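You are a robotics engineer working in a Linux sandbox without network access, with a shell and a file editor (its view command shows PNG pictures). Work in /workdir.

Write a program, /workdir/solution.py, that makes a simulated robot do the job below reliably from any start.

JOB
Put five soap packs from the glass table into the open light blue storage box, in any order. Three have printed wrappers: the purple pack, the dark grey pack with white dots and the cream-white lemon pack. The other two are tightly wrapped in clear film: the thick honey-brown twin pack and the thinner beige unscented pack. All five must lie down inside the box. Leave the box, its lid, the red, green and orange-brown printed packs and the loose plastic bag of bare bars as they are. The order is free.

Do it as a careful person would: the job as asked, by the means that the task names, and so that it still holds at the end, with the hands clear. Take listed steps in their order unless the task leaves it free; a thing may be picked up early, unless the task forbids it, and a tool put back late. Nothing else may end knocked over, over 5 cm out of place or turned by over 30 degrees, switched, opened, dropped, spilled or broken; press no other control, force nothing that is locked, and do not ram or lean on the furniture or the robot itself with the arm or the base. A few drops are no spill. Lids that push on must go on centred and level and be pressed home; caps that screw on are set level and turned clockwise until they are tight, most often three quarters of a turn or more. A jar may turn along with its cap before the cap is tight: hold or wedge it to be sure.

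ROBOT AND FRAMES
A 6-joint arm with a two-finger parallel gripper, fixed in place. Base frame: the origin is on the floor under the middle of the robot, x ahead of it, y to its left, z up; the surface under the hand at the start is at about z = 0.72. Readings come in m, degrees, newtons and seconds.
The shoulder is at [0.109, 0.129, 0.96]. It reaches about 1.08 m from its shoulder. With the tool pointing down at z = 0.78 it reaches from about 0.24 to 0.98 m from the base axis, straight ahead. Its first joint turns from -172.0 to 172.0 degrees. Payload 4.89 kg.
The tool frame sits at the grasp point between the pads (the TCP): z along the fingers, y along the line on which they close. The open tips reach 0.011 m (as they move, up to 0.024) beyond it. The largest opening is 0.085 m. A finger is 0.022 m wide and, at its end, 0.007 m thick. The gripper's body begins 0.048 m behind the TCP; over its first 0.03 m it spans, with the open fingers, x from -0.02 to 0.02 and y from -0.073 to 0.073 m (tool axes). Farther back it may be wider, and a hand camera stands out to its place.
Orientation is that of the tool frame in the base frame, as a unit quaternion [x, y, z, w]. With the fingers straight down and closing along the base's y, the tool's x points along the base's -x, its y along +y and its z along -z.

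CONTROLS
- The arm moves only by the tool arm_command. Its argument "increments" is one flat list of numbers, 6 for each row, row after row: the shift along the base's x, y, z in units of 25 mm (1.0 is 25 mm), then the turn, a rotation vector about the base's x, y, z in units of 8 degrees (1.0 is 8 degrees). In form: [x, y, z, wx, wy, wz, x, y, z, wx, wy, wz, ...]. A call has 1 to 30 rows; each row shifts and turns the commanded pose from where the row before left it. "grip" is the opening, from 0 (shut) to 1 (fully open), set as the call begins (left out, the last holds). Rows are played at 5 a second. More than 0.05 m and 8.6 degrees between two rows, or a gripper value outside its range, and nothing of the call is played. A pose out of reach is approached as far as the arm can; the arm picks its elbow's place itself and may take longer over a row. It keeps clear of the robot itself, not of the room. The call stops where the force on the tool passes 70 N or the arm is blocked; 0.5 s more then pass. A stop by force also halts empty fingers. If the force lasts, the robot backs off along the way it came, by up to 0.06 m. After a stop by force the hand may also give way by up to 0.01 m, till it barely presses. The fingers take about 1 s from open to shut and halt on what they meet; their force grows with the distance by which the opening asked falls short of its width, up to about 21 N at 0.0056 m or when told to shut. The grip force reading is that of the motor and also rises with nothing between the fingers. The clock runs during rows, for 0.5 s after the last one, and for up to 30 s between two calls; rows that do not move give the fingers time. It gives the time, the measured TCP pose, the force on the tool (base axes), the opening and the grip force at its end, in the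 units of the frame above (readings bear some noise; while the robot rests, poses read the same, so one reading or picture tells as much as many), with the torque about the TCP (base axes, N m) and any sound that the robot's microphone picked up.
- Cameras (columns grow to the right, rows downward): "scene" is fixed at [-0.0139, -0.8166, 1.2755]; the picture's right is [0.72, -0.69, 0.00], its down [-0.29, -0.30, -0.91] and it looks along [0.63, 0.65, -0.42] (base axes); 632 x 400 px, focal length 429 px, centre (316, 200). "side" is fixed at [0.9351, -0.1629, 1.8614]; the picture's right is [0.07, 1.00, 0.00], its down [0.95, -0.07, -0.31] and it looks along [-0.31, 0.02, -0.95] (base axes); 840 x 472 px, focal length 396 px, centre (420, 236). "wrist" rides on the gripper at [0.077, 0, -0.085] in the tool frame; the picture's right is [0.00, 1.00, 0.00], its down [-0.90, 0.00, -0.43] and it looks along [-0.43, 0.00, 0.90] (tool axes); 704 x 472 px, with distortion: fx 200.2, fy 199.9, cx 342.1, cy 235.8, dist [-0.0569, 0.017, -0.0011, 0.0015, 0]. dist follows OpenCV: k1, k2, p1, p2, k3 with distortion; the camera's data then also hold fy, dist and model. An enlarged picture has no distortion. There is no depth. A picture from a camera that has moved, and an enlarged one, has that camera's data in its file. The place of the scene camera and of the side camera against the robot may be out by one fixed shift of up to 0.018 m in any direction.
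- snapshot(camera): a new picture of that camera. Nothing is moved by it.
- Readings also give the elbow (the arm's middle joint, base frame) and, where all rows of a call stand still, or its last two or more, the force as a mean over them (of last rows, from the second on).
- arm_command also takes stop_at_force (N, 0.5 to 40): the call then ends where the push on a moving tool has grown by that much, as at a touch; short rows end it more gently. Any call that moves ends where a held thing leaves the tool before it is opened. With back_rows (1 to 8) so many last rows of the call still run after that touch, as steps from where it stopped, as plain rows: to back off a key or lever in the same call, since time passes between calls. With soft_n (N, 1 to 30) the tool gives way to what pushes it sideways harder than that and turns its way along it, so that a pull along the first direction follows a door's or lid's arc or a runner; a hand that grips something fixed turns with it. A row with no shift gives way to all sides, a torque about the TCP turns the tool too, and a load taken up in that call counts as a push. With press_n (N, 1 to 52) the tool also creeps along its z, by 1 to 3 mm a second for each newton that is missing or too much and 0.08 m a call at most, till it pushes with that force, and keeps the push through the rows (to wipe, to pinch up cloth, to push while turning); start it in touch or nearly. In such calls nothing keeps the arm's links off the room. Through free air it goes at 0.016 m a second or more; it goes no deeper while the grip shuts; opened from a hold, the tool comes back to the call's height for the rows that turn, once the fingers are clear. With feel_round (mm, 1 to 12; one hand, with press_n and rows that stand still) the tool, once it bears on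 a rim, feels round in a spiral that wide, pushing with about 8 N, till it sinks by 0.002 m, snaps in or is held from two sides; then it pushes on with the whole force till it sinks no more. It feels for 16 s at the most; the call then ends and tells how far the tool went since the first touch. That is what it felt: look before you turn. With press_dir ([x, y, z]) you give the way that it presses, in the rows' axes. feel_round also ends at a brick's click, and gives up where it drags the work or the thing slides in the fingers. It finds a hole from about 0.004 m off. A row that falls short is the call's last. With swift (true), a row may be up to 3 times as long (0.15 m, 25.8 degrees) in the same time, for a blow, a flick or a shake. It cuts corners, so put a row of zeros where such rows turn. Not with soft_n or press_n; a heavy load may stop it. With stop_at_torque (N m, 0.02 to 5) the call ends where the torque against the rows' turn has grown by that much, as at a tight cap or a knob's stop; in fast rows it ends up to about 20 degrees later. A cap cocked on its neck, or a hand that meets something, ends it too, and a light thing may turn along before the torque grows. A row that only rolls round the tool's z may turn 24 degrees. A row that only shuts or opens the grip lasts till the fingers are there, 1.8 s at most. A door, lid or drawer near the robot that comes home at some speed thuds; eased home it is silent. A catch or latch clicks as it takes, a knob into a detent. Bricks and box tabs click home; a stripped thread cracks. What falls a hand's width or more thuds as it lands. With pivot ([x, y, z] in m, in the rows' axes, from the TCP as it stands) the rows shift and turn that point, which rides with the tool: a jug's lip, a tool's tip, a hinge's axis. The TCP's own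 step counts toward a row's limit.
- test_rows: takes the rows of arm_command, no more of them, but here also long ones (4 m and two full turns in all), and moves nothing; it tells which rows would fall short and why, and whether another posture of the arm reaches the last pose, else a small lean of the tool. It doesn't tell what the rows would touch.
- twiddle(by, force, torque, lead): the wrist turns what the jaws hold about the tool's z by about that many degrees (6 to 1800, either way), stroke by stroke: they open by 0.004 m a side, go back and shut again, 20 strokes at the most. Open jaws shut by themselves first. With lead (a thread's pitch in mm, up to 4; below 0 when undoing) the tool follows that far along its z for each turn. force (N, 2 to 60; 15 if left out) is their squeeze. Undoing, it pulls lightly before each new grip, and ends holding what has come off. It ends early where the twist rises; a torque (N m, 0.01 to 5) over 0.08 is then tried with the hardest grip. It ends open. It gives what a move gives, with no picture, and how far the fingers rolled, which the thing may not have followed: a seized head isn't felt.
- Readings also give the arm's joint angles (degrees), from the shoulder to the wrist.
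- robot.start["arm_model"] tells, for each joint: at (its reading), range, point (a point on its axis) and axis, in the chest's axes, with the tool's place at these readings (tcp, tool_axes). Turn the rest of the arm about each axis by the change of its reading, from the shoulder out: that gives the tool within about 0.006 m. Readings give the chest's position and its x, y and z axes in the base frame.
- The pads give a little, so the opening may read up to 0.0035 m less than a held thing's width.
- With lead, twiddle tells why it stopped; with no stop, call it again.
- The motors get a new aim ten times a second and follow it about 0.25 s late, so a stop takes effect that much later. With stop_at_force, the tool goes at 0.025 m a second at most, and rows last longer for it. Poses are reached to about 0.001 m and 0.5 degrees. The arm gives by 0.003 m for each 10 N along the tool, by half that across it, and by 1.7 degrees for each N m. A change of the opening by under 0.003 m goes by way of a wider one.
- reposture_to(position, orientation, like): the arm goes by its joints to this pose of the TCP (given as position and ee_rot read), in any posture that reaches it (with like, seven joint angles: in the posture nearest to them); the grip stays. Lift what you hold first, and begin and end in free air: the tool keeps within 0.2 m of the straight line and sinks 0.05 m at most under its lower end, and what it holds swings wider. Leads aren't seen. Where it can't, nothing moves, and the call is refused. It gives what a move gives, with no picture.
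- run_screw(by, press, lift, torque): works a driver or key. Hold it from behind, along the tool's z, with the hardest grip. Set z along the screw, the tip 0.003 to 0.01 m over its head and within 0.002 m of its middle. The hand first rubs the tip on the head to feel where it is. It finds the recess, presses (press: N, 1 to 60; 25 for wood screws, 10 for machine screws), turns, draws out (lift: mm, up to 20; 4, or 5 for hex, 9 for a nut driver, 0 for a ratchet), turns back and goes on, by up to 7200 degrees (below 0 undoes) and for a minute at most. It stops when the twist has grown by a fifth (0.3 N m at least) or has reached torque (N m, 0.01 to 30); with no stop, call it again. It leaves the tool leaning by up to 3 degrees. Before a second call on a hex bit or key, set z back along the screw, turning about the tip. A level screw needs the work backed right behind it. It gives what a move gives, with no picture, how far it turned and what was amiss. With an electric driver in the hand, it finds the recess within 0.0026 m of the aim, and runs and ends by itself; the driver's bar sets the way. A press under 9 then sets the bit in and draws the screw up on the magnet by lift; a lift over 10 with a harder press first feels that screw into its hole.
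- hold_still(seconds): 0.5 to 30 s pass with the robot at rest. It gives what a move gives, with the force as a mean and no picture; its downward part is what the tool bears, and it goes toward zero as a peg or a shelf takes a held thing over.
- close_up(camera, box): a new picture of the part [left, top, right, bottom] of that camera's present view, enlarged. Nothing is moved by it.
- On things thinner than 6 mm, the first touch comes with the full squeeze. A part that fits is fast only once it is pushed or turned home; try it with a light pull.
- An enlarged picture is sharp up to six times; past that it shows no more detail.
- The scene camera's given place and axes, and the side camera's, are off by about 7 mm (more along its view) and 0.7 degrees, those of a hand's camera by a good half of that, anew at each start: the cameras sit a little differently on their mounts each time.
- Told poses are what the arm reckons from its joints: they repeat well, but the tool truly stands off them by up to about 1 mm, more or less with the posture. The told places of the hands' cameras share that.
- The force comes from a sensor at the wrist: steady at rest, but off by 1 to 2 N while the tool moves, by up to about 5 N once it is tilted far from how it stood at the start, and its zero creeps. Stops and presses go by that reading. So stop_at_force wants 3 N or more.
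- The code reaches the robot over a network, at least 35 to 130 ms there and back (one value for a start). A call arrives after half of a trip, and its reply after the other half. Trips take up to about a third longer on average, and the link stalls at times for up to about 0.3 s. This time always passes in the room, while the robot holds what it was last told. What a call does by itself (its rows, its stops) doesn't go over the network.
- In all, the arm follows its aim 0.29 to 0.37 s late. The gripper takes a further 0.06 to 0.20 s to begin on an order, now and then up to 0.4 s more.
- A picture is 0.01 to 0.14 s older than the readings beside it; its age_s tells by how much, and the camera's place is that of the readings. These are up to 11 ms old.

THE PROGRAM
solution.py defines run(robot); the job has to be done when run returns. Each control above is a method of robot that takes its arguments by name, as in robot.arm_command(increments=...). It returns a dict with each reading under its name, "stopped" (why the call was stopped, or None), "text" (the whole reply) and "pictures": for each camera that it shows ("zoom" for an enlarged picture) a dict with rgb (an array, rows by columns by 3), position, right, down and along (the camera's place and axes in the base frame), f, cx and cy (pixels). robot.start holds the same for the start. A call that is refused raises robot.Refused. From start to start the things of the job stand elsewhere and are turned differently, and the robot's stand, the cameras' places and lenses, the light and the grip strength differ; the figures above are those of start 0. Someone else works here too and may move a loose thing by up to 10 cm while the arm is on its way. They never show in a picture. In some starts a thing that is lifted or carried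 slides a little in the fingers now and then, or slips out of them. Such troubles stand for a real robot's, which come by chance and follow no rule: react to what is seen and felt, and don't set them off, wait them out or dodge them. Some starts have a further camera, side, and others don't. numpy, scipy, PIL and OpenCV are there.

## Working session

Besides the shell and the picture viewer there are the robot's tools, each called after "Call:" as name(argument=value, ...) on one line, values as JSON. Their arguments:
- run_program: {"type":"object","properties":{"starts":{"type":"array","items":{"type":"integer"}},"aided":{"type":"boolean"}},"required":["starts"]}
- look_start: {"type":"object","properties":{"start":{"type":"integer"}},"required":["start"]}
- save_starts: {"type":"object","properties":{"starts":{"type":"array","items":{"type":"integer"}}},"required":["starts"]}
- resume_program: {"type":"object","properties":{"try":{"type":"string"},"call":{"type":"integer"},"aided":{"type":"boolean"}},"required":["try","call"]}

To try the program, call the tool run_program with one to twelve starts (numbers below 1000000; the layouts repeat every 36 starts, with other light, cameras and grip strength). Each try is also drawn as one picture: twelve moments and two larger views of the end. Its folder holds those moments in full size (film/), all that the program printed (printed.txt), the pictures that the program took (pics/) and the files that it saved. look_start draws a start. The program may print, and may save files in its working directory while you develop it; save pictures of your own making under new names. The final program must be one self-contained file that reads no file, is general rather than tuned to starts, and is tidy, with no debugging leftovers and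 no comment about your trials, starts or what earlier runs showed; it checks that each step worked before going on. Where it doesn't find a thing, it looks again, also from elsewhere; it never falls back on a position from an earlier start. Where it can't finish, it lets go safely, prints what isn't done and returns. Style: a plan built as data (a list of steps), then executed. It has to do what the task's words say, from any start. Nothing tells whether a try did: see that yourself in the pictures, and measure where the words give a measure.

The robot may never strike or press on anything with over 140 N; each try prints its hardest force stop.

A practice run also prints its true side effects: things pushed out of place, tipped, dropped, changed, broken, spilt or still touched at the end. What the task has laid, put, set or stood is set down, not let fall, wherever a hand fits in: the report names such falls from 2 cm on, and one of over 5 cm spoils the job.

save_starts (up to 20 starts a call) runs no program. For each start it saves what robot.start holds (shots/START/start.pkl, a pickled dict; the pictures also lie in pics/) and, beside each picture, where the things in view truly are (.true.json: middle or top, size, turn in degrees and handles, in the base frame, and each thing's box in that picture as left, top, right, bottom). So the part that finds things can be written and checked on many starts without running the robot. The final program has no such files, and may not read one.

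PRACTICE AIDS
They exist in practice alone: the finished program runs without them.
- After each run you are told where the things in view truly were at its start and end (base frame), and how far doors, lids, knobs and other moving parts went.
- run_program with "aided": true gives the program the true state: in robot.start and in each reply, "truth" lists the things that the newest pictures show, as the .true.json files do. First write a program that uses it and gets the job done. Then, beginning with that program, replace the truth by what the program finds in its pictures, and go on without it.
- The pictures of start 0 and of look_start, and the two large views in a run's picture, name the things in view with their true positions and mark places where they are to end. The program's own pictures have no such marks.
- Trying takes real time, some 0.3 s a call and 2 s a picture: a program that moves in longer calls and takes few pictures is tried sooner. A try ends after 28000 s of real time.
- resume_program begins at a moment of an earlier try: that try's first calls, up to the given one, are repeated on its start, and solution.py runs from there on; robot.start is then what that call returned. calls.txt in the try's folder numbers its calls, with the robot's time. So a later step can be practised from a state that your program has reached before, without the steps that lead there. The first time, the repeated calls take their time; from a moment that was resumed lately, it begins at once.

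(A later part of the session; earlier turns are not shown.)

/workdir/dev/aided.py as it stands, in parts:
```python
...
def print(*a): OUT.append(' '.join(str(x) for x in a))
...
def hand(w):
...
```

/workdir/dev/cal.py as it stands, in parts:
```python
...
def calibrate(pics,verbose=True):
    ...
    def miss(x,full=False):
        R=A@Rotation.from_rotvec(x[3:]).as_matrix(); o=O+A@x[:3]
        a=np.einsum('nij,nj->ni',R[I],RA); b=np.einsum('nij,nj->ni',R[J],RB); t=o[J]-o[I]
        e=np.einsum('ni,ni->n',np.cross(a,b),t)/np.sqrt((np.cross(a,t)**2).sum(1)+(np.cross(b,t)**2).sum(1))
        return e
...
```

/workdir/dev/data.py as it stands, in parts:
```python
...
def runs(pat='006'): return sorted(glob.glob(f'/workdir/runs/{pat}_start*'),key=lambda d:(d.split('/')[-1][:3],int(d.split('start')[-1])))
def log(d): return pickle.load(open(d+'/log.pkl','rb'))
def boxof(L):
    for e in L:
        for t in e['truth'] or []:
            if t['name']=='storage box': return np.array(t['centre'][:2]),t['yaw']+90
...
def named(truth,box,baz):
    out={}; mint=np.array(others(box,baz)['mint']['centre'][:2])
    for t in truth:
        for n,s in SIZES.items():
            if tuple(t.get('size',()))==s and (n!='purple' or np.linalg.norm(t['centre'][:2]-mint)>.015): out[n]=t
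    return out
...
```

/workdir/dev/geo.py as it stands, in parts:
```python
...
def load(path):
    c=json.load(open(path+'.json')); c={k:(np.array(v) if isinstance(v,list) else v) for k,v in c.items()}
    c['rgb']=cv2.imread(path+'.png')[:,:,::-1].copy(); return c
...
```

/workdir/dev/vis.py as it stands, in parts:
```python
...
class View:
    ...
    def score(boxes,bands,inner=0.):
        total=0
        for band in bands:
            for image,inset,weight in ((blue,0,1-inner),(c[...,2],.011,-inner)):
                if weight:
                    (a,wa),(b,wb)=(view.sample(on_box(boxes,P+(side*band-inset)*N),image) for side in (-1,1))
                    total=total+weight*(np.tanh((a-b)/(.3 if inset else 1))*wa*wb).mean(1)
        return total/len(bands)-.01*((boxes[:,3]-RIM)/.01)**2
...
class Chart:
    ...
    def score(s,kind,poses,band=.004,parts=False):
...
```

View /workdir/dev/a.png

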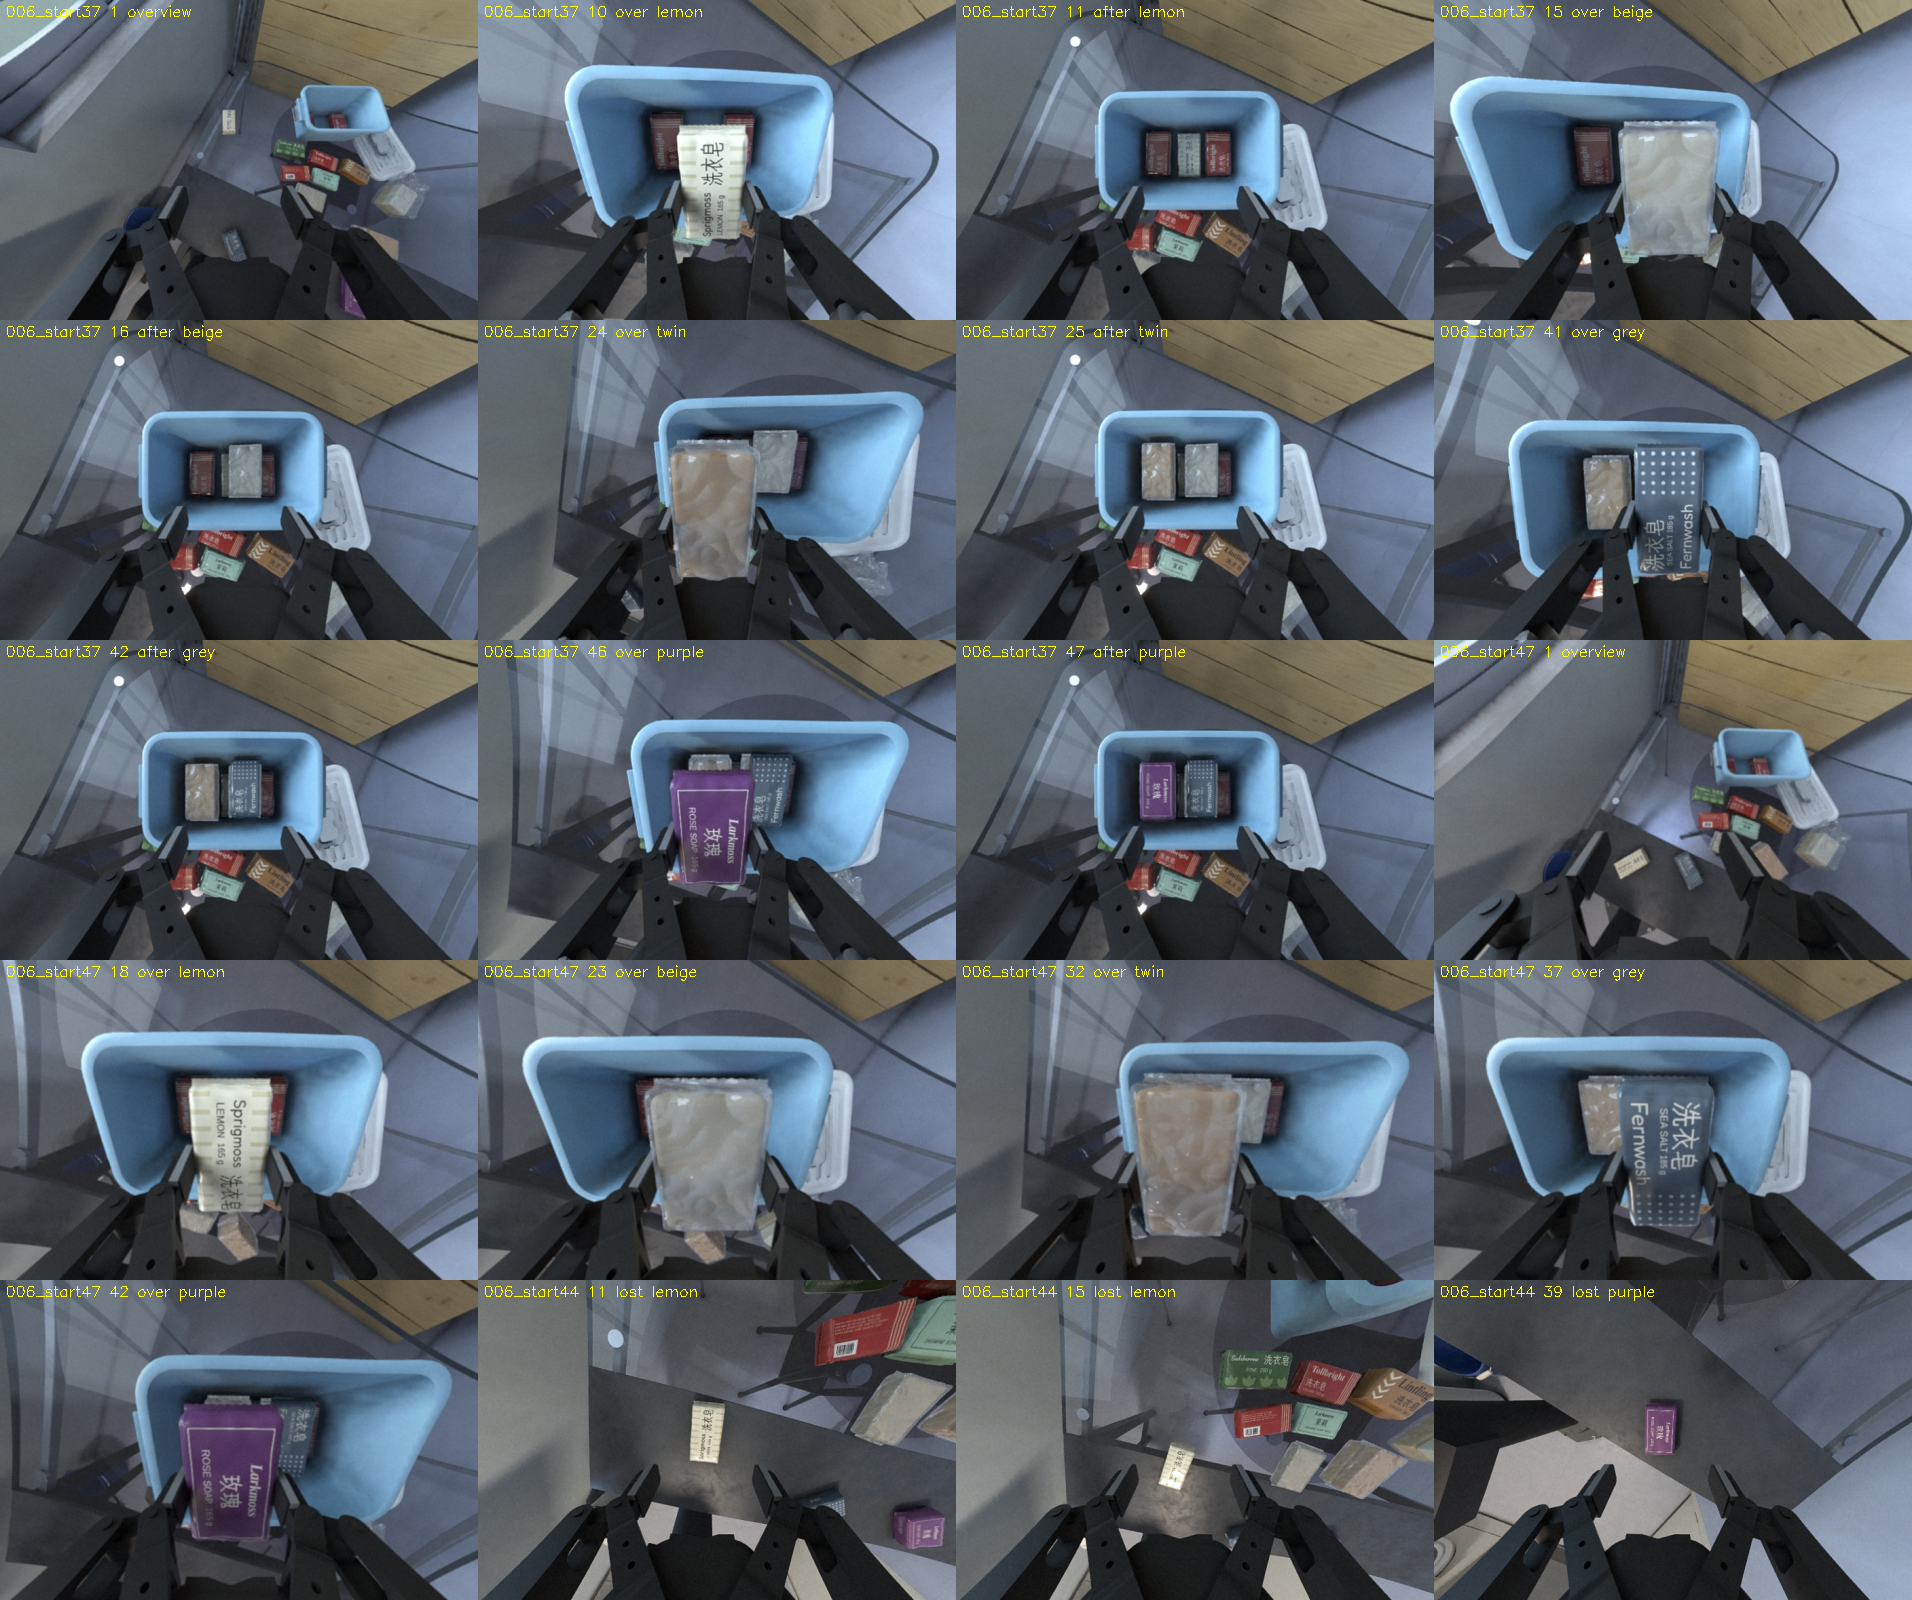

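```bash
cd /workdir/dev; python - <<'E'
from data import *
import json
L=log(runs()[0]); s=L[0]['state']
print({k:v for k,v in s.items() if k not in('truth','arm_model')}); print(json.dumps(s['arm_model'])[:1500])
print([t for t in L[11]['truth']][:3]); print(L[1]['state'].keys()); print({k:v for k,v in L[1]['pic'].items() if k!='rgb'})
for i in range(36):
    s=pickle.load(open(f'/workdir/shots/{i}/start.pkl','rb')); p=s['pictures']['wrist']
    R=Rotation.from_quat(s['ee_rot']).as_matrix()
    r=np.linspace(0,2.86,100); k=p['dist']; g=r*(1+k[0]*r**2+k[1]*r**4)
    if i%3==0: print(i,np.round((p['position']-s['position'])@R,3),np.round(p['along']@R,2),p['f'],p['dist'],p['rgb'].shape,np.diff(g).min()>0,s['chest position'],s['position'])
E
```

```text
{'stopped': None, 'time': 0.0, 'position': [0.51, 0.0546, 1.1855], 'ee_rot': [0.0, 1.0, 0.0, 0.0], 'ft_force': [0.0, 0.0, 0.0], 'ft_torque': [0.0, 0.0, 0.0], 'grip_width': 0.0851, 'grip_force': 0.0, 'joint angles': [-10.3, -7.6, 0.0, 90.8, 83.2, 90.0, -10.3], 'elbow': [0.006, 0.017, 1.381], 'chest position': [0.0001, -0.0, 0.96], 'chest axes': [[1.0, -0.0002, 0.0], [0.0002, 1.0, 0.0], [0.0, 0.0, 1.0]]}
{"at": [-10.28, -7.56, 0.0, 90.76, 83.18, 89.98, -10.29], "range": [[-170.0, 170.0], [-95.0, 112.0], [0.0, 0.0], [2.0, 164.0], [-66.0, 273.0], [-170.0, 170.0], [-175.0, 175.0]], "point": [[0.06, 0.0, 0.0], [0.0846, 0.1358, 0.0], [0.0846, 0.1358, 0.0], [0.0062, 0.0169, 0.4213], [0.3892, -0.0526, 0.4677], [0.4119, 0.0724, 0.4677], [0.5102, 0.0546, 0.3677]], "axis": [[0.0, 0.0, 1.0], [0.1784, 0.984, 0.0], [0.0, 0.0, 0.0], [0.1784, 0.984, 0.0], [-0.1784, -0.984, 0.0], [-0.984, 0.1784, 0.0003], [-0.0003, 0.0004, -1.0]], "slides": [false, false, false, false, false, false, false], "tcp": [0.5102, 0.0546, 0.2257], "tool_axes": [[-1.0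, -0.0003, 0.0003], [-0.0003, 1.0, 0.0004], [-0.0003, 0.0004, -1.0]]}
[{'name': 'twin soap pack', 'centre': [0.63, -0.51, 0.751], 'size': [0.123, 0.062, 0.062], 'yaw': 94.0, 'tilt': 0, 'foot_top_z': [0.72, 0.782]}, {'name': 'storage box', 'centre': [1.003, -0.23, 0.795], 'size': [0.322, 0.19, 0.15], 'yaw': -65.0, 'tilt': 0, 'foot_top_z': [0.72, 0.87]}, {'name': 'soap pack', 'centre': [1.0, -0.232, 0.738], 'size': [0.115, 0.056, 0.03], 'yaw': 25.0, 'tilt': 0, 'foot_top_z': [0.723, 0.753]}]
dict_keys(['stopped', 'time', 'position', 'ee_rot', 'ft_force', 'ft_torque', 'grip_width', 'grip_force', 'joint angles', 'elbow', "joints allow a turn about the tool's z of", 'chest position', 'chest axes', 'truth'])
{'position': array([0.5642, 0.0017, 1.265 ]), 'right': array([ 0.4274, -0.9041, -0.0022]), 'down': array([-0.8747, -0.4129, -0.2538]), 'along': array([ 0.2286,  0.1104, -0.9672]), 'f': 200.2, 'cx': 342.1, 'cy': 235.8, 'fy': 199.9, 'dist': array([-0.0569,  0.017 , -0.0011,  0.0015,  0.    ]), 'model': 'radial', 'age_s': 0.023}
0 [ 0.077 -0.001 -0.084] [-0.43  0.    0.9 ] 200.2 [-0.0569  0.017  -0.0011  0.0015  0.    ] (472, 704, 3) True [-0.0, -0.0, 0.9599] [0.6046, -0.0631, 1.0807]
3 [ 0.078  0.    -0.084] [-0.43 -0.    0.9 ] 200.2 [-0.0569  0.017  -0.0011  0.0015  0.    ] (472, 704, 3) True [-0.0002, 0.0, 0.96] [0.4385, -0.2629, 1.107]
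6 [ 0.077 -0.    -0.084] [-0.43 -0.    0.9 ] 200.2 [-0.0569  0.017  -0.0011  0.0015  0.    ] (472, 704, 3) True [-0.0, 0.0001, 0.9602] [0.1575, -0.403, 1.1554]
9 [ 0.077  0.    -0.084] [-0.43  0.    0.9 ] 200.2 [-0.0569  0.017  -0.0011  0.0015  0.    ] (472, 704, 3) True [-0.0, -0.0001, 0.9599] [0.2591, -0.4971, 1.1509]
12 [ 0.077 -0.    -0.084] [-0.43  0.    0.9 ] 200.2 [-0.0569  0.017  -0.0011  0.0015  0.    ] (472, 704, 3) True [0.0002, -0.0, 0.9599] [0.4032, -0.3384, 1.1081]
15 [ 0.076  0.    -0.085] [-0.43  0.    0.9 ] 200.2 [-0.0569  0.017  -0.0011  0.0015  0.    ] (472, 704, 3) True [0.0001, 0.0, 0.96] [0.3702, -0.4206, 1.1638]
18 [ 0.077 -0.    -0.084] [-0.43 -0.    0.9 ] 200.2 [-0.0569  0.017  -0.0011  0.0015  0.    ] (472, 704, 3) True [0.0001, 0.0, 0.9599] [0.4941, 0.2403, 1.1551]
21 [ 0.077  0.    -0.085] [-0.43 -0.    0.9 ] 200.2 [-0.0569  0.017  -0.0011  0.0015  0.    ] (472, 704, 3) True [-0.0002, -0.0001, 0.9601] [0.5492, -0.1522, 1.1724]
24 [ 0.077  0.    -0.084] [-0.43  0.    0.9 ] 200.2 [-0.0569  0.017  -0.0011  0.0015  0.    ] (472, 704, 3) True [0.0001, -0.0, 0.9599] [0.5605, 0.0145, 1.1107]
27 [ 0.077  0.    -0.084] [-0.43  0.    0.9 ] 200.2 [-0.0569  0.017  -0.0011  0.0015  0.    ] (472, 704, 3) True [-0.0, -0.0, 0.96] [0.6077, -0.0992, 1.1637]
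30 [ 0.077 -0.    -0.084] [-0.43 -0.    0.9 ] 200.2 [-0.0569  0.017  -0.0011  0.0015  0.    ] (472, 704, 3) True [-0.0001, -0.0, 0.9601] [0.528, 0.1693, 1.0917]
33 [ 0.077 -0.    -0.084] [-0.43 -0.    0.9 ] 200.2 [-0.0569  0.017  -0.0011  0.0015  0.    ] (472, 704, 3) True [0.0002, -0.0, 0.9601] [0.5581, 0.0552, 1.1877]
```

```bash
mkdir -p /workdir/dev/src; cd /workdir/dev/src; cat > p1.py <<'E'
"""Put five soap packs into the light blue storage box, guided by the wrist camera.

The program finds the box and the packs in its own pictures and then works through
PLAN. Every pack is measured before it is gripped, in the hand and again in the box;
one that has been moved, has slipped or lies badly is looked for and taken anew.
Lengths are in metres and angles in degrees, in the base frame unless noted.
"""
from collections import namedtuple

import cv2
import numpy as np
from scipy import ndimage
from scipy.optimize import least_squares
from scipy.spatial.transform import Rotation

TABLE = 0.72
FLOOR, RIM = TABLE + 0.003, TABLE + 0.15  # of the box
RIM_HALF = np.array([0.095, 0.145])  # the box's x runs across it, away from the robot
RIM_WIDTH, RIM_CORNER, WALL_SLOPE = 0.011, 0.04, 0.136

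# size: length, width, thickness. face: the part of the top that shows in a picture.
# look: ln(R/G), ln(B/G) and ln(brightness), each less that of the box's rim, and
# ln(strength of the print). vary: how much light and camera change these.
Kind = namedtuple("Kind", "size face crimped look vary")
KINDS = {
    "lemon": Kind((0.115, 0.056, 0.030), (0.100, 0.054), True, (0.275, -0.225, 0.06, -3.1), (0.025, 0.035, 0.17, 0.3)),
    "beige": Kind((0.119, 0.072, 0.034), (0.104, 0.068), False, (0.285, -0.205, -0.21, -3.75), (0.025, 0.03, 0.17, 0.25)),
    "twin": Kind((0.123, 0.062, 0.062), (0.107, 0.058), False, (0.372, -0.272, -0.29, -3.7), (0.025, 0.03, 0.17, 0.25)),
    "grey": Kind((0.119, 0.056, 0.032), (0.103, 0.053), True, (0.18, -0.075, -0.52, -2.9), (0.03, 0.035, 0.22, 0.25)),
    "purple": Kind((0.109, 0.062, 0.029), (0.098, 0.059), True, (0.57, 0.18, -0.57, -2.85), (0.07, 0.07, 0.2, 0.35)),
    "red": Kind((0.115, 0.058, 0.035), (0.102, 0.055), True, (0.8, -0.195, -0.58, -2.9), (0.14, 0.04, 0.2, 0.4)),
    "green": Kind((0.123, 0.060, 0.044), (0.108, 0.056), True, (0.03, -0.39, -0.57, -2.8), (0.05, 0.06, 0.2, 0.35)),
    "mint": Kind((0.109, 0.062, 0.029), (0.098, 0.059), True, (0.07, -0.22, -0.18, -3.1), (0.03, 0.035, 0.17, 0.35)),
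    "orange": Kind((0.115, 0.058, 0.040), (0.102, 0.055), True, (0.48, -0.43, -0.56, -2.85), (0.05, 0.06, 0.2, 0.35)),
    "bag": Kind((0.140, 0.085, 0.060), (0.100, 0.056), False, (0.237, -0.168, -0.16, -4.1), (0.025, 0.03, 0.17, 0.25)),
}

SHOULDER = np.array([0.06, 0.0, 0.96])  # on the axis of the first joint
CAMERA = np.array([0.077, 0.0, -0.085])  # in the tool frame
WIDEST = 0.085
FLIP = np.diag([1.0, -1.0, -1.0])
UP = np.array([0.0, 0.0, 1.0])


# ---------------------------------------------------------------- geometry

def wrap(angle, period=360.0):
    return (angle + period / 2) % period - period / 2


def unit(vector):
    return vector / np.linalg.norm(vector, axis=-1, keepdims=True)


def vectors(*parts):
    return np.stack(np.broadcast_arrays(*parts), -1).astype(float)


def beyond(value, limit):
    return np.maximum(value - limit, 0.0)


def turn(heading, pitch=0.0, roll=0.0):
    """Axes whose x points along the heading, raised by the pitch."""
    return Rotation.from_euler("ZXY", vectors(heading, roll, -pitch), degrees=True).as_matrix()


def attitude(axes):
    heading, roll, pitch = Rotation.from_matrix(axes).as_euler("ZXY", degrees=True)
    return heading, -pitch, roll


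def bearing(point):
    return np.degrees(np.arctan2(point[1] - SHOULDER[1], point[0] - SHOULDER[0]))


def polar(radius, angle, z):
    return np.r_[(SHOULDER + turn(angle) @ [radius, 0, 0])[:2], z]


def apart(a, b):
    """Level distance between two points."""
    return np.linalg.norm(a[..., :2] - b[..., :2], axis=-1)


class Frame(namedtuple("Frame", "p R")):
    """A place with its axes, or a stack of them."""

    def world(self, points):
        return self.p[..., None, :] + points @ np.swapaxes(self.R, -1, -2)

    def local(self, points):
        return (points - self.p) @ self.R

    def shifted(self, by):
        return Frame(self.p + by, self.R)

    def at_height(self, z):
        return self.shifted((z - self.p[2]) * UP)

    def carrying(self, inner):
        return Frame(self.p + self.R @ inner.p, self.R @ inner.R)

    def seen_from(self, outer):
        return Frame(outer.local(self.p), outer.R.T @ self.R)

    def first(self):
        return Frame(self.p[0], self.R[0])


def tool_frame(place, heading, pitch=0.0, roll=0.0):
    """Fingers down, the camera's side toward the heading, the tips leaning that way by the pitch."""
    return Frame(place, turn(heading, pitch, roll) @ FLIP)


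class Thing(namedtuple("Thing", "name frame")):
    """A block of a known kind; its x runs along its length and its z through its thickness."""

    @property
    def half(self):
        return np.array(KINDS[self.name].size) / 2

    @property
    def corners(self):
        return self.frame.world(self.half * [(x, y, z) for x in (-1, 1) for y in (-1, 1) for z in (-1, 1)])

    @property
    def top(self):
        return self.corners[:, 2].max()

    @property
    def tilt(self):
        """Angle from lying on a broadest face."""
        broad = np.abs(self.frame.R[2, self.half == self.half.min()]).max()
        return np.degrees(np.arccos(min(broad, 1.0)))

    def distance(self, points):
        out = np.abs(self.frame.local(points)) - self.half
        return np.linalg.norm(np.maximum(out, 0), axis=-1) + np.minimum(out.max(-1), 0)

    def heights(self, points):
        """Height of the upper surface over points at z = 0; zero beside the block."""
        start, way = self.frame.local(points), self.frame.R[2] + 1e-9
        ends = np.stack([(-self.half - start) / way, (self.half - start) / way])
        enter, leave = ends.min(0).max(-1), ends.max(0).min(-1)
        return np.where(enter < leave, leave, 0.0)


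def lying(name, xy, heading, on=TABLE):
    return Thing(name, Frame(np.r_[xy[:2], on + KINDS[name].size[2] / 2], turn(heading)))


def room_in_box(box, points):
    """Level distance from points to the inside of the wall; negative outside."""
    local = box.local(points)
    corner = RIM_CORNER - RIM_WIDTH
    out = np.abs(local[..., :2]) - (RIM_HALF - RIM_CORNER) + WALL_SLOPE * beyond(RIM, points[..., 2:])
    return corner - np.linalg.norm(np.maximum(out, 0), axis=-1) - np.minimum(out.max(-1), 0)


def distance_to_wall(box, points):
    room = room_in_box(box, points)
    side = np.maximum(room, -room - 0.025)
    over = points[..., 2] - RIM
    return np.where(over > 0, np.hypot(np.maximum(side, 0), over), side)


def rim_outline():
    """Points on the outer edge of the rim, away from the latches, and their outward normals."""
    arc = np.radians(np.arange(7.5, 90, 15))
    normals = np.vstack([vectors(np.cos(arc), np.sin(arc), 0), np.tile([1, 0, 0], (10, 1))])
    x, y = RIM_HALF - RIM_CORNER
    centres = vectors(x, np.r_[np.full(len(arc), y), np.linspace(0.005, y, 10)], 0)
    mirrors = np.array([(1, 1, 1), (1, -1, 1), (-1, 1, 1), (-1, -1, 1)])[:, None]
    return ((centres + RIM_CORNER * normals) * mirrors).reshape(-1, 3), (normals * mirrors).reshape(-1, 3)


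def climb(score, start, spread, rounds=8, crowd=120):
    """Maximise score, which rates rows of parameters, by the cross-entropy method."""
    random = np.random.default_rng(0)
    best = mean = np.array(start, float)
    cover = np.diag(np.square(np.array(spread, float)))
    for _ in range(rounds):
        rows = np.vstack([best, mean, random.multivariate_normal(mean, cover, crowd, method="eigh")])
        values = score(rows)
        elite = rows[np.argsort(-values)[:crowd // 8]]
        cover = 0.35 * cover + 0.65 * (elite - mean).T @ (elite - mean) / len(elite)
        mean, best = elite.mean(0), elite[0]
    return best, values.max()


# ---------------------------------------------------------------- the robot's shape

def tip_reach(opening):
    """How far the fingertips stand beyond the TCP."""
    return 0.011 + 0.010 * np.sqrt(beyond(1, np.square(opening / WIDEST)))


def finger_sections(opening):
    """Corners of the cross-sections of one finger from its tip back, in the tool frame."""
    pad, tip = opening / 2, tip_reach(opening)
    sections = [(0.011, pad, pad + 0.007, tip), (0.011, pad, pad + 0.0105, tip - 0.007),
                (0.011, pad, pad + 0.012, tip - 0.036), (0.015, pad, pad + 0.029, tip - 0.043),
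                (0.018, 0.005, 0.067, -0.085)]
    return np.array([[(side * x, y, z) for side in (-1, 1) for y in (inner, outer)] for x, inner, outer, z in sections])


def hand_points(opening):
    """Points on the outer edges of fingers, body and camera, in the tool frame."""
    outer = finger_sections(opening)[:, 1::2]
    lines = [(outer[0], outer[1], 2), (outer[1], outer[2], 4), (outer[3], outer[4], 5),
             ((-0.052, 0.016, -0.077), (-0.052, 0.016, -0.112), 5),
             ((0.066, 0.013, -0.074), (0.089, 0.013, -0.083), 3),
             ((0.089, 0.013, -0.083), (0.095, 0.013, -0.105), 4)]
    for angle in np.radians(np.arange(15, 180, 30)):
        x, y = 0.039 * np.cos(angle), 0.039 * np.sin(angle)
        lines.append(((x, y, -0.085), (x, y, -0.17), 8))
    half = np.vstack([np.linspace(a, b, count).reshape(-1, 3) for a, b, count in lines])
    return np.vstack([half, half * (1, -1, 1)])


def posture(tool):
    """Distance from shoulder to wrist, the wrist's lead over the first axis, and joints 1 and 6."""
    along, across = tool.R[..., 2], tool.R[..., 0]
    wrist = tool.p - 0.242 * along - SHOULDER
    radius = np.hypot(wrist[..., 0], wrist[..., 1])
    first = np.arctan2(wrist[..., 1], wrist[..., 0]) - np.arcsin(np.minimum(1, 0.134 / radius))
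    side = vectors(-np.sin(first), np.cos(first), 0)
    link = unit(np.cross(side, along))
    last = np.arctan2((np.cross(link, across) * along).sum(-1), (link * across).sum(-1))
    stretch = np.linalg.norm(wrist + 0.1 * link - 0.134 * side, axis=-1)
    return stretch, radius, np.degrees(first), np.degrees(last)


def strain(tool):
    """By how much a pose lies outside what the arm reaches with ease."""
    stretch, radius, _, last = posture(tool)
    return beyond(stretch, 0.810) + beyond(0.26, stretch) + beyond(0.22, radius) + beyond(np.abs(last), 168) / 500


def within_reach(tool):
    """The pose, drawn in toward the shoulder where the arm is too short for it."""
    inward = unit((SHOULDER - tool.p) * (1, 1, 0))
    for _ in range(3):
        tool = tool.shifted(inward * beyond(posture(tool)[0], 0.813))
    return tool
E
cat > p2.py <<'E'


# ---------------------------------------------------------------- pictures

def blur(image, sigma):
    return cv2.GaussianBlur(image, (0, 0), sigma)


def shades(rgb):
    """ln(R/G), ln(B/G) and ln(brightness): a change of light only adds to these."""
    red, green, blue = np.moveaxis(np.log(np.float32(rgb) + 4), -1, 0)
    return np.stack([red - green, blue - green, (red + green + blue) / 3], -1)


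def lookup(image, columns_rows):
    return cv2.remap(image, np.float32(columns_rows), None, cv2.INTER_LINEAR)


def hull(columns_rows):
    return cv2.convexHull(np.int32(np.round(columns_rows)))


def level_grid(centre, half, step):
    x, y = (np.arange(-reach, reach + step / 2, step) for reach in np.broadcast_to(half, 2))
    return centre + vectors(x, y[:, None], 0)


class View:
    """A wrist picture with the camera's place and a map of the pixels that the hand leaves clear."""

    def __init__(self, picture, tool, opening, mount):
        self.picture, self.tool, self.opening = picture, tool, opening
        self.rgb = np.float32(picture["rgb"])
        self.told = Frame(np.array(picture["position"]), np.c_[picture["right"], picture["down"], picture["along"]])
        self.camera = self.told.carrying(mount)
        mask = np.zeros(self.rgb.shape[:2], np.uint8)
        finger = finger_sections(opening)
        parts = [finger[i:i + 2].reshape(-1, 3) * (1, side, 1) for i in range(4) for side in (-1, 1)]
        parts.append([(x, y, -0.052) for x in (-0.06, 0.024) for y in (-0.04, 0.04)])
        for part in parts:
            cv2.fillConvexPoly(mask, hull(self.pixels(tool.world(np.array(part)))), 1)
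        mask[[0, -1]] = mask[:, [0, -1]] = 1
        self.clear = np.clip(cv2.distanceTransform(1 - mask, cv2.DIST_L2, 3) / 4 - 1, 0, 1)

    def remounted(self, mount):
        return View(self.picture, self.tool, self.opening, mount)

    def without(self, points):
        """The same view with the outline of these points blanked out."""
        view = object.__new__(View)
        vars(view).update(vars(self), clear=self.clear.copy())
        cv2.fillConvexPoly(view.clear, hull(self.pixels(points)), 0)
        return view

    def pixels(self, points):
        x, y, z = np.moveaxis(self.camera.local(points), -1, 0)
        z = np.maximum(z, 0.4 * np.hypot(x, y) + 1e-6)
        x, y, lens = x / z, y / z, self.picture
        k1, k2, p1, p2, k3 = lens["dist"]
        r2 = x * x + y * y
        gain = 1 + r2 * (k1 + r2 * (k2 + r2 * k3))
        return np.stack([lens["cx"] - 0.5 + lens["f"] * (x * gain + 2 * p1 * x * y + p2 * (r2 + 2 * x * x)),
                         lens["cy"] - 0.5 + lens["fy"] * (y * gain + p1 * (r2 + 2 * y * y) + 2 * p2 * x * y)], -1)

    def rays(self, pixels):
        """Directions in the camera's own axes."""
        lens = self.picture
        matrix = np.array([[lens["f"], 0, lens["cx"] - 0.5], [0, lens["fy"], lens["cy"] - 0.5], [0, 0, 1]])
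        flat = cv2.undistortPointsIter(np.float64(pixels)[:, None], matrix, np.float64(lens["dist"]),
                                       None, None, (3, 20, 1e-6))[:, 0]
        return unit(vectors(*flat.T, 1))

    def sample(self, points, image):
        pixels = self.pixels(points)
        return lookup(image, pixels), lookup(self.clear, pixels)


def nudge(change):
    """The frame for a shift and a rotation vector in degrees, or a stack of them."""
    return Frame(change[..., :3], Rotation.from_rotvec(change[..., 3:], degrees=True).as_matrix())


def calibrate(views):
    """The camera's true place against the told one: rays to the same feature must meet."""
    sift = cv2.SIFT_create(1500, contrastThreshold=0.015, enable_precise_upscale=True)
    features = []
    for index, view in enumerate(views):
        mask = cv2.erode(np.uint8(view.clear), np.ones((21, 21), np.uint8))
        keys, codes = sift.detectAndCompute(cv2.cvtColor(np.uint8(view.rgb), cv2.COLOR_RGB2GRAY), mask)
        if len(keys) > 2:
            features.append((index, keys, view.rays([key.pt for key in keys]), np.sqrt(codes / codes.sum(1)[:, None])))
    pairs = [(i, j, rays[best.queryIdx], rays2[best.trainIdx], keys[best.queryIdx].size + keys2[best.trainIdx].size)
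             for i, keys, rays, codes in features for j, keys2, rays2, codes2 in features
             if j < i and apart(views[i].told.p, views[j].told.p) > 0.05
             for best, second in cv2.BFMatcher().knnMatch(codes, codes2, k=2) if best.distance < 0.8 * second.distance]
    change, usual = np.zeros(6), np.array([0.004, 0.004, 0.009, 0.35, 0.35, 0.35])
    if len(pairs) < 50:
        return nudge(change)
    one, two, rays, rays2, sizes = map(np.array, zip(*pairs))
    told = Frame(np.array([view.told.p for view in views]), np.array([view.told.R for view in views]))

    def misses(change):
        eyes, axes = told.carrying(nudge(change))
        a, b = np.einsum("nij,nj->ni", axes[one], rays), np.einsum("nij,nj->ni", axes[two], rays2)
        base = eyes[two] - eyes[one]
        slope = np.linalg.norm(np.hstack([np.cross(a, base), np.cross(b, base)]), axis=1)
        return (np.cross(a, b) * base).sum(1) / slope / (1 + 0.075 * sizes)

    for tolerance in np.repeat([0.008, 0.003, 0.0012], 5):
        trust = 1 / (1 + (misses(change) / tolerance) ** 2)
        change = least_squares(lambda c: np.r_[trust * misses(c) / 0.002, c / usual], change, x_scale=usual).x
    return nudge(change)


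# ---------------------------------------------------------------- seeing the box

def fit_box(view, guess, reach=0.0):
    """The box whose rim best matches the picture, and the match (about 0.6 for a true one)."""
    outline, normals = rim_outline()
    shade = shades(blur(view.rgb, 0.6))
    blue, light = shade @ np.float32([-4, 1, 1]), shade[..., 2] / 0.3

    def step(rows, image, inset, band):
        rims = Frame(rows[:, :3], turn(rows[:, 3]))
        (inner, clear), (outer, clear2) = (view.sample(rims.world(outline + (side * band - inset) * normals), image)
                                           for side in (-1, 1))
        return (np.tanh(inner - outer) * clear * clear2).sum(1) / np.maximum((clear * clear2).sum(1), 0.6 * len(outline))

    def match(rows, bands, inner_share=0.0):
        total = sum((1 - inner_share) * step(rows, blue, 0, band) for band in bands)
        if inner_share:
            total -= sum(inner_share * step(rows, light, RIM_WIDTH, band) for band in bands)
        return total / len(bands) - 100 * (rows[:, 2] - RIM) ** 2

    row = np.r_[guess.p[:2], RIM, attitude(guess.R)[0]]
    if reach:
        shifts = np.arange(-reach, reach + 0.001, 0.015)
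        rows = row + np.stack(np.meshgrid(shifts, shifts, 0, np.arange(-90, 90, 7.5)), -1).reshape(-1, 4)
        row = rows[np.argmax(match(rows, (0.006, 0.014, 0.025)))]
    row, _ = climb(lambda rows: match(rows, (0.004, 0.008, 0.014)), row, (0.01, 0.01, 0.002, 4), 6)
    row, value = climb(lambda rows: match(rows, (0.0015, 0.004), 0.4), row, (0.003, 0.003, 0.004, 1.5), 10)
    outward = bearing(row)
    return Frame(np.r_[row[:2], 0], turn(outward + wrap(row[3] - outward, 180))), value


def spot_box(view):
    """Try the largest light blue patches of a picture as the box."""
    shade = shades(blur(view.rgb, 1.0))
    shade -= np.median(shade[view.clear > 0], 0)
    blue = (shade[..., 0] < -0.13) & (shade[..., 1] > -0.03) & (shade[..., 2] > 0)
    _, _, stats, centres = cv2.connectedComponentsWithStats(np.uint8(blue))
    fits = [(None, 0.0)]
    for label in 1 + np.argsort(-stats[1:, cv2.CC_STAT_AREA])[:3]:
        eye, ray = view.camera.p, view.camera.R @ view.rays(centres[[label]])[0]
        if ray[2] < -0.2:
            fits.append(fit_box(view, Frame(eye + ray * (RIM - 0.03 - eye[2]) / ray[2], np.eye(3)), 0.09))
    return max(fits, key=lambda fit: fit[1])


def rim_shade(view, box):
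    outline, normals = rim_outline()
    rgb, clear = view.sample(box.world(outline - RIM_WIDTH / 2 * normals + RIM * UP)[None], view.rgb)
    return np.median(shades(rgb[clear > 0.9]), 0)


def box_outline(box):
    outline, normals = rim_outline()
    return box.world(np.vstack([outline + RIM * UP, outline - 0.027 * normals + TABLE * UP]))


# ---------------------------------------------------------------- seeing the packs

class Chart:
    """Views blended on a level plane: what lies at that height is sharp, all else smears."""

    CELL = 0.0025

    def __init__(self, views, centre, half):
        points = level_grid(centre, half, self.CELL / 2)
        total, weight = np.float32(0), np.float32(1e-9)
        for view in views:
            rgb, clear = view.sample(points, view.rgb)
            way = points - view.camera.p
            share = np.float32(cv2.blur(clear, (9, 9)) * clear * way[..., 2] ** 4 / (way * way).sum(-1) ** 3)
            total, weight = total + share[..., None] * rgb, weight + share
        rgb, weight = (cv2.resize(image, None, fx=0.5, fy=0.5, interpolation=cv2.INTER_AREA)
                       for image in (total / weight[..., None], weight))
        self.origin = points[0, 0, :2] + self.CELL / 4
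        self.seen = np.minimum(weight / 0.3, 1)
        self.shade = shades(blur(rgb, 0.5))
        light = self.shade[..., 2]
        self.look = np.dstack([shades(blur(rgb, 1.5)), np.log(blur(np.abs(light - blur(light, 1.5)), 2.5) + 0.004)])

    def read(self, image, rows, points):
        """Values at points of rectangles that are given as rows of x, y and heading."""
        places = Frame(vectors(rows[:, 0], rows[:, 1], 0), turn(rows[:, 2])).world(points)
        return lookup(image, (places[..., :2] - self.origin) / self.CELL)

    def rate(self, rows, face, look, vary, band):
        """How well rectangles have this look within and an edge all round (about 11 for a true one)."""
        half = np.r_[face, 0] / 2
        inside = level_grid(0, (1, 1), 0.5).reshape(-1, 3) * beyond(half, 0.009)
        normals = np.repeat([(1, 0, 0), (-1, 0, 0), (0, 1, 0), (0, -1, 0)], 6, 0)
        border = half * (normals + np.tile(np.linspace(-0.8, 0.8, 6), 4)[:, None] * np.abs(normals[:, [1, 0, 2]]))
        off = (self.read(self.look, rows, inside) - look) / vary
        odd = (off[..., :2] ** 2).mean(1).sum(1) + (off[..., 2:].mean(1) ** 2).sum(1)
        step = self.read(self.shade, rows, border - band * normals) - self.read(self.shade, rows, border + band * normals)
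        edges = np.linalg.norm(step.reshape(-1, 8, 3, 3).mean(2) * (3, 3, 1), axis=-1)
        unseen = 1 - self.read(self.seen, rows, inside).mean(1)
        return np.log(np.clip(edges, 0.03, 0.6) / 0.1).sum(1) - odd / 2 - 10 * unseen

    def find(self, face, look, vary, count):
        """The best rectangles that lie apart, as (rating, row)."""
        odd = (((cv2.blur(self.look, (11, 11)) - look) / vary) ** 2).sum(-1) + 100 * (1 - self.seen)
        odd = odd[::2, ::2]
        cells = np.argsort(odd, None)[:odd.size // 40]
        y, x = np.unravel_index(cells[odd.ravel()[cells] < 40], odd.shape)
        if not len(x):
            return []
        rows = vectors(2 * self.CELL * x[:, None], 2 * self.CELL * y[:, None], np.arange(0, 180, 12)).reshape(-1, 3)
        rows[:, :2] += self.origin
        values, found = self.rate(rows, face, look, vary, 0.006), []
        while len(found) < count and values.max() > -10:
            row = rows[np.argmax(values)]
            values[apart(rows, row) < 0.045] = -np.inf
            row, value = climb(lambda rows: self.rate(rows, face, look, vary, 0.004), row, (0.004, 0.004, 5), 6, 80)
            found.append((value, row))
        return found


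class Silhouette:
    """One view of a pack, with a vote in every cell for the pack or for what surrounds it."""

    CELL, BINS = 0.001, 40
    EDGES = np.array([(i + side, (i + 1) % 6 + side) for side in (0, 6) for i in range(6)] + [(i, i + 6) for i in range(6)])

    def __init__(self, view, centre):
        points = level_grid(centre, 0.11, self.CELL)
        self.origin, self.eye = points[0, 0], view.camera.p
        self.rgb, self.clear = view.sample(points, view.rgb)
        self.shade = shades(blur(self.rgb, 0.8))
        self.sums = np.zeros_like(self.clear)

    @staticmethod
    def shape(name):
        """Corners of a pack with the crimped ends of its wrapper, where these show."""
        kind = KINDS[name]
        body, width, height = kind.face[0] / 2 - 0.001, kind.size[1] / 2 - 0.001, kind.size[2] / 2
        end = kind.size[0] / 2 if kind.crimped else body + 0.001
        profile = [(end, 0), (body, height), (-body, height), (-end, 0), (-body, -height), (body, -height)]
        return np.array([(x, y, z) for y in (-width, width) for x, z in profile])

    def cells(self, points):
        way = points - self.eye
        level = self.eye[:2] + way[..., :2] * (self.origin[2] - self.eye[2]) / np.minimum(way[..., 2:], -0.01)
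        return np.float32((level - self.origin[:2]) / self.CELL)

    def learn(self, corners, margin):
        """Vote by the colours found inside and around the outline of these corners."""
        mask = cv2.fillConvexPoly(np.zeros(self.clear.shape, np.uint8), hull(self.cells(corners)), 1)
        depth = cv2.distanceTransform(mask, cv2.DIST_L2, 3) - cv2.distanceTransform(1 - mask, cv2.DIST_L2, 3)
        inside = (self.clear > 0.5) & (depth > margin)
        around = (self.clear > 0.5) & (depth < -margin) & (depth > -25)
        if min(inside.sum(), around.sum()) < 300:
            return
        spread = np.arcsinh((self.shade - np.median(self.shade[inside], 0)) / (0.1, 0.1, 1.5)) * (8, 8, 14)
        cube = (self.BINS,) * 3
        bins = np.ravel_multi_index(np.moveaxis(np.int32(spread + self.BINS / 2), -1, 0), cube, mode="clip")
        own, other = (ndimage.gaussian_filter(np.bincount(bins[part], minlength=self.BINS ** 3).reshape(cube)
                                              / part.sum(), 1.0).ravel()[bins] for part in (inside, around))
        self.votes = np.float32((own - other) / (own + other + 1e-5) * self.clear)
        self.sums = np.cumsum(self.votes, 1) - self.votes / 2

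    def support(self, corners, lines=40):
        """The area that votes for the pack, less that against it, within each outline of a stack."""
        cells = self.cells(corners)
        low, high = cells[..., 1].min(1, keepdims=True), cells[..., 1].max(1, keepdims=True)
        y = low + (high - low) * (np.arange(lines, dtype=np.float32) + 0.5) / lines
        a, b = cells[:, self.EDGES[:, 0], None], cells[:, self.EDGES[:, 1], None]
        share = (y[:, None] - a[..., 1]) / (b[..., 1] - a[..., 1] + 1e-4)
        x, cut = a[..., 0] + share * (b[..., 0] - a[..., 0]), (share >= 0) & (share <= 1)
        left, right = (cv2.remap(self.sums, end, y, cv2.INTER_LINEAR, borderMode=cv2.BORDER_REPLICATE)
                       for end in (np.where(cut, x, 1e4).min(1), np.where(cut, x, -1e4).max(1)))
        return (right - left).mean(1) * (high - low)[:, 0] * self.CELL ** 2


# The freedoms of a fit: shifts along and turns about the pack's own axes.
ON_LEVEL = np.array([0.004, 0.004, 0, 0, 0, 4])
IN_HAND = np.array([0.006, 0, 0.005, 0, 4, 0])
ANYHOW = np.array([0.005, 0.005, 0.008, 7, 7, 5])


def fit_pack(silhouettes, pack, freedom, learn=True):
    """Move a pack till its outline fits all views; also the fit (about 1 for a true one)."""
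    shape, (length, width) = Silhouette.shape(pack.name), KINDS[pack.name].face

    def support(changes):
        corners = pack.frame.world(nudge(changes).world(shape))
        sunk = beyond(TABLE - 0.004, corners[..., 2].min(1))
        return np.mean([each.support(corners) for each in silhouettes], 0) / (length * width) - 20 * sunk

    change = np.zeros(6)
    for margin, scale in ((5, 1.0), (3, 0.6), (2, 0.3)):
        if learn:
            for each in silhouettes:
                each.learn(pack.frame.world(nudge(change).world(shape)), margin)
        change, value = climb(support, change, scale * freedom, 7)
    return Thing(pack.name, pack.frame.carrying(nudge(change))), value
E
cd ..; cat > ld.py <<'E'
import sys,os,time
exec(open('/workdir/dev/src/p1.py').read()+open('/workdir/dev/src/p2.py').read()+''.join(open(f'/workdir/dev/src/p{i}.py').read() for i in (3,4) if os.path.exists(f'/workdir/dev/src/p{i}.py')))
import data,pickle
from data import runs,log,boxof,rot,others,named
np.set_printoptions(precision=1,suppress=True,linewidth=220)
ID=nudge(np.zeros(6))
def view(e,m=ID): s=e['state']; return View(e['pic'],Frame(np.array(s['position']),Rotation.from_quat(s['ee_rot']).as_matrix()),s['grip_width'],m)
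def mount(d,L):
    f=d+'/mount.pkl'
    if not os.path.exists(f): pickle.dump(tuple(calibrate([view(e) for e in L[:7]])),open(f,'wb'))
    return Frame(*pickle.load(open(f,'rb')))
def boxframe(L): b,a=boxof(L); return Frame(np.r_[b,0],turn(a))
def draw(sils,pack,votes=True):
    out=[]
    for s in sils:
        a=np.uint8(s.rgb[:,:,::-1]).copy(); b=np.uint8(np.dstack([getattr(s,'votes',s.clear*0)*127+128]*3))
        for im in (a,b): cv2.polylines(im,[hull(s.cells(pack.frame.world(Silhouette.shape(pack.name))))],True,(0,0,255))
        out.append(np.vstack([a[::-1],b[::-1]]) if votes else a[::-1].copy())
    return out
def sheet(ims,cols,name='a.png'):
    ims=list(ims)
    while len(ims)%cols: ims.append(ims[0]*0)
    cv2.imwrite('/workdir/dev/'+name,np.vstack([np.hstack(ims[i:i+cols]) for i in range(0,len(ims),cols)]))
E
cat > t1.py <<'E'
from ld import *
C=pickle.load(open('cal.pkl','rb')); ims=[]; hand=[]; LK={}; inbox={}
for d in runs():
    L=log(d); m=mount(d,L); B=boxframe(L); box,baz=boxof(L)
    b,v=spot_box(view(L[1])); b2,v2=fit_box(view(L[2],m),b)
    print(d[-2:],m.p*1000,C[d][:3]*1000,'spot',B.local(b.p)*1000,'%.2f'%v,B.local(b2.p)*1000,'%.2f'%v2,end=' hover ')
    white=np.r_[rim_shade(view(L[2],m),b2),0]
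    for e in L:
        if e['tag'].startswith('over '):
            k=e['tag'].split()[1]; V=view(e,m); t=named(e['truth'],box,baz).get(k)
            _,pitch,roll=attitude(V.tool.R@FLIP); bite=dict(lemon=.019,beige=.025,twin=.03,grey=.024,purple=.022)[k]
            R=turn(baz,0,roll); p=V.tool.p+tip_reach(KINDS[k].size[1])*V.tool.R[:,2]-R[:,2]*(KINDS[k].size[2]/2-bite)
            g=Thing(k,Frame(p,R)); S=[Silhouette(V,p)]; f,val=fit_pack(S,g,IN_HAND)
            hand.append((k,(f.frame.p-t['centre'])@R*1000,(p-t['centre'])@R*1000,attitude(f.frame.R)[1],val,draw(S,f)[0]))
            b3,v3=fit_box(V.without(f.corners),b2); print('%.0f/%.2f'%(apart(b3.p,B.p)*1000,v3),end=' ')
            if len(ims)<4: ims.append(np.uint8(V.rgb[:,:,::-1]*(.5+.5*V.clear[...,None])+(1-V.clear[...,None])*(0,0,60)))
        if e['tag'].startswith('after') or e['tag']=='box':
            V=view(e,m)
            TT=[(e['tag'].split()[1],named(e['truth'],box,baz).get(e['tag'].split()[1]))] if e['tag']!='box' else [('red',dict(centre=B.world(np.array([[0,y,.7405]]))[0],yaw=baz)) for y in (-.0705,.0705)]
            for k,t in TT:
                if t is None: continue
                top=t['centre'][2]+KINDS[k].size[2]/2; c=Chart([V],np.r_[box,top],.15)
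                inside=level_grid(0,(1,1),.5).reshape(-1,3)*beyond(np.r_[KINDS[k].face,0]/2,.009)
                LK.setdefault(k,[]).append(np.r_[c.read(c.look,np.array([[*t['centre'][:2],t['yaw']]]),inside)[0].mean(0)-white-KINDS[k].look,top])
    print()
for k in data.SIZES:
    h=[x for x in hand if x[0]==k]; e=np.array([np.r_[x[1],x[3],x[4]*10] for x in h]); print(k,'fit',e.mean(0),e.std(0),np.abs(e).max(0),'guess',np.abs([x[2] for x in h]).max(0))
np.set_printoptions(precision=3)
for k,v in LK.items(): print(k,np.mean(v,0),np.std(v,0))
hand.sort(key=lambda h:-np.abs(h[1]).max()); sheet([h[5] for h in hand[:16]],8,'b.png'); sheet(ims,2)
E
python t1.py
```

```text
37 [-2.5 -2.2 -1.2] [-2.4 -2.4 -1.2] spot [-1.6  4.1  0. ] 0.50 [-0.1  2.4  0. ] 0.71 hover 2/0.77 2/0.76 2/0.76 2/0.74 2/0.76 
38 [-1.2  1.9 -3. ] [-1.2  1.9 -3.2] spot [5.5 3.9 0. ] 0.55 [-0.2  0.   0. ] 0.70 hover 1/0.72 1/0.73 0/0.75 0/0.76 0/0.74 
39 [ 7.4  0.2 -8.1] [ 7.4  0.3 -8.1] spot [3.2 9.6 0. ] 0.49 [-0.  -0.6  0. ] 0.63 hover 1/0.68 1/0.66 1/0.69 1/0.64 1/0.68 
42 [-3.5  0.2 -4.7] [-3.5  0.2 -4.7] spot [-2.3  0.4  0. ] 0.58 [-0.4  0.1  0. ] 0.72 hover 1/0.75 1/0.75 1/0.76 1/0.78 1/0.76 
43 [-0.   0.4 -2.6] [-0.1  0.5 -2.8] spot [-0.7  2.   0. ] 0.56 [-0.1  1.   0. ] 0.69 hover 0/0.74 1/0.76 1/0.77 1/0.74 1/0.77 
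44 [ 3.9 -0.3 -2.4] [ 3.9 -0.3 -2.5] spot [-0.8  6.6  0. ] 0.50 [0.5 1.4 0. ] 0.67 hover 1/0.62 1/0.60 1/0.67 1/0.64 1/0.70 
45 [2.7 1.2 9.6] [2.8 1.3 9.6] spot [-3.6  1.   0. ] 0.56 [-0.8 -0.4  0. ] 0.70 hover 1/0.70 1/0.69 1/0.75 2/0.71 1/0.77 
47 [-0.  -2.9 14.6] [ 0.1 -3.  14.4] spot [-7.9  2.8  0. ] 0.49 [0.2 0.8 0. ] 0.67 hover 1/0.73 1/0.72 1/0.75 1/0.75 1/0.76 
48 [ 1.7  2.  -0.3] [ 1.7  2.  -0.6] spot [0.2 6.3 0. ] 0.56 [-0.8  0.   0. ] 0.72 hover 1/0.66 1/0.67 1/0.69 1/0.69 1/0.70 
49 [ 2.2 -0.   0.5] [ 2.1 -0.   0.3] spot [2.2 7.6 0. ] 0.53 [0.2 0.5 0. ] 0.68 hover 0/0.71 0/0.65 0/0.70 1/0.68 1/0.70 
51 [ 3.   4.8 -6.7] [ 2.9  4.8 -6.7] spot [7.9 6.2 0. ] 0.58 [0.8 0.4 0. ] 0.73 hover 0/0.72 0/0.72 1/0.75 1/0.75 0/0.73 
52 [-0.8  2.1  8.1] [-0.8  1.9  8.2] spot [-2.4 -1.   0. ] 0.51 [-0.4  0.4  0. ] 0.70 hover 1/0.72 1/0.72 1/0.74 1/0.74 1/0.77 
lemon fit [ 2.6 -0.   1.2 -4.2 11.7] [2.  0.6 4.8 8.8 0.8] [ 7.3  0.9 12.7 25.9 12.9] guess [0.9 0.9 7.6]
beige fit [ 5.6 -0.1 -5.5 -0.9 11.1] [3.7 0.5 3.4 2.  1.2] [ 9.7  1.1 11.8  4.  13.2] guess [1.2 1.1 1.5]
twin fit [ -0.5   0.1 -10.9   1.2  12.3] [1.  0.7 3.1 2.6 1.4] [ 2.1  1.3 15.5  4.9 16.3] guess [1.  1.3 7.6]
grey fit [ 3.4  0.  -1.2  1.2 10.7] [2.7 0.6 2.3 3.4 1. ] [ 7.1  1.1  6.  10.3 13. ] guess [1.2 1.1 6.5]
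purple fit [ 1.4  0.1 -3.2 -0.1 11.1] [0.6 0.5 1.8 2.5 0.8] [ 2.2  1.1  6.5  4.5 12.7] guess [0.8 1.1 6.3]
red [-0.2    0.059 -0.27   0.237  0.758] [0.094 0.022 0.166 0.163 0.   ]
lemon [-0.091  0.057 -0.41   0.524  0.753] [0.012 0.017 0.081 0.147 0.   ]
beige [-0.064  0.051 -0.007  0.457  0.79 ] [0.01  0.016 0.082 0.088 0.   ]
twin [-0.075  0.077  0.054  0.929  0.82 ] [0.012 0.016 0.063 0.134 0.   ]
grey [-0.053  0.038  0.055  0.324  0.822] [0.01  0.018 0.067 0.106 0.   ]
purple [-0.028  0.033  0.033  0.45   0.848] [0.019 0.03  0.071 0.069 0.   ]
```

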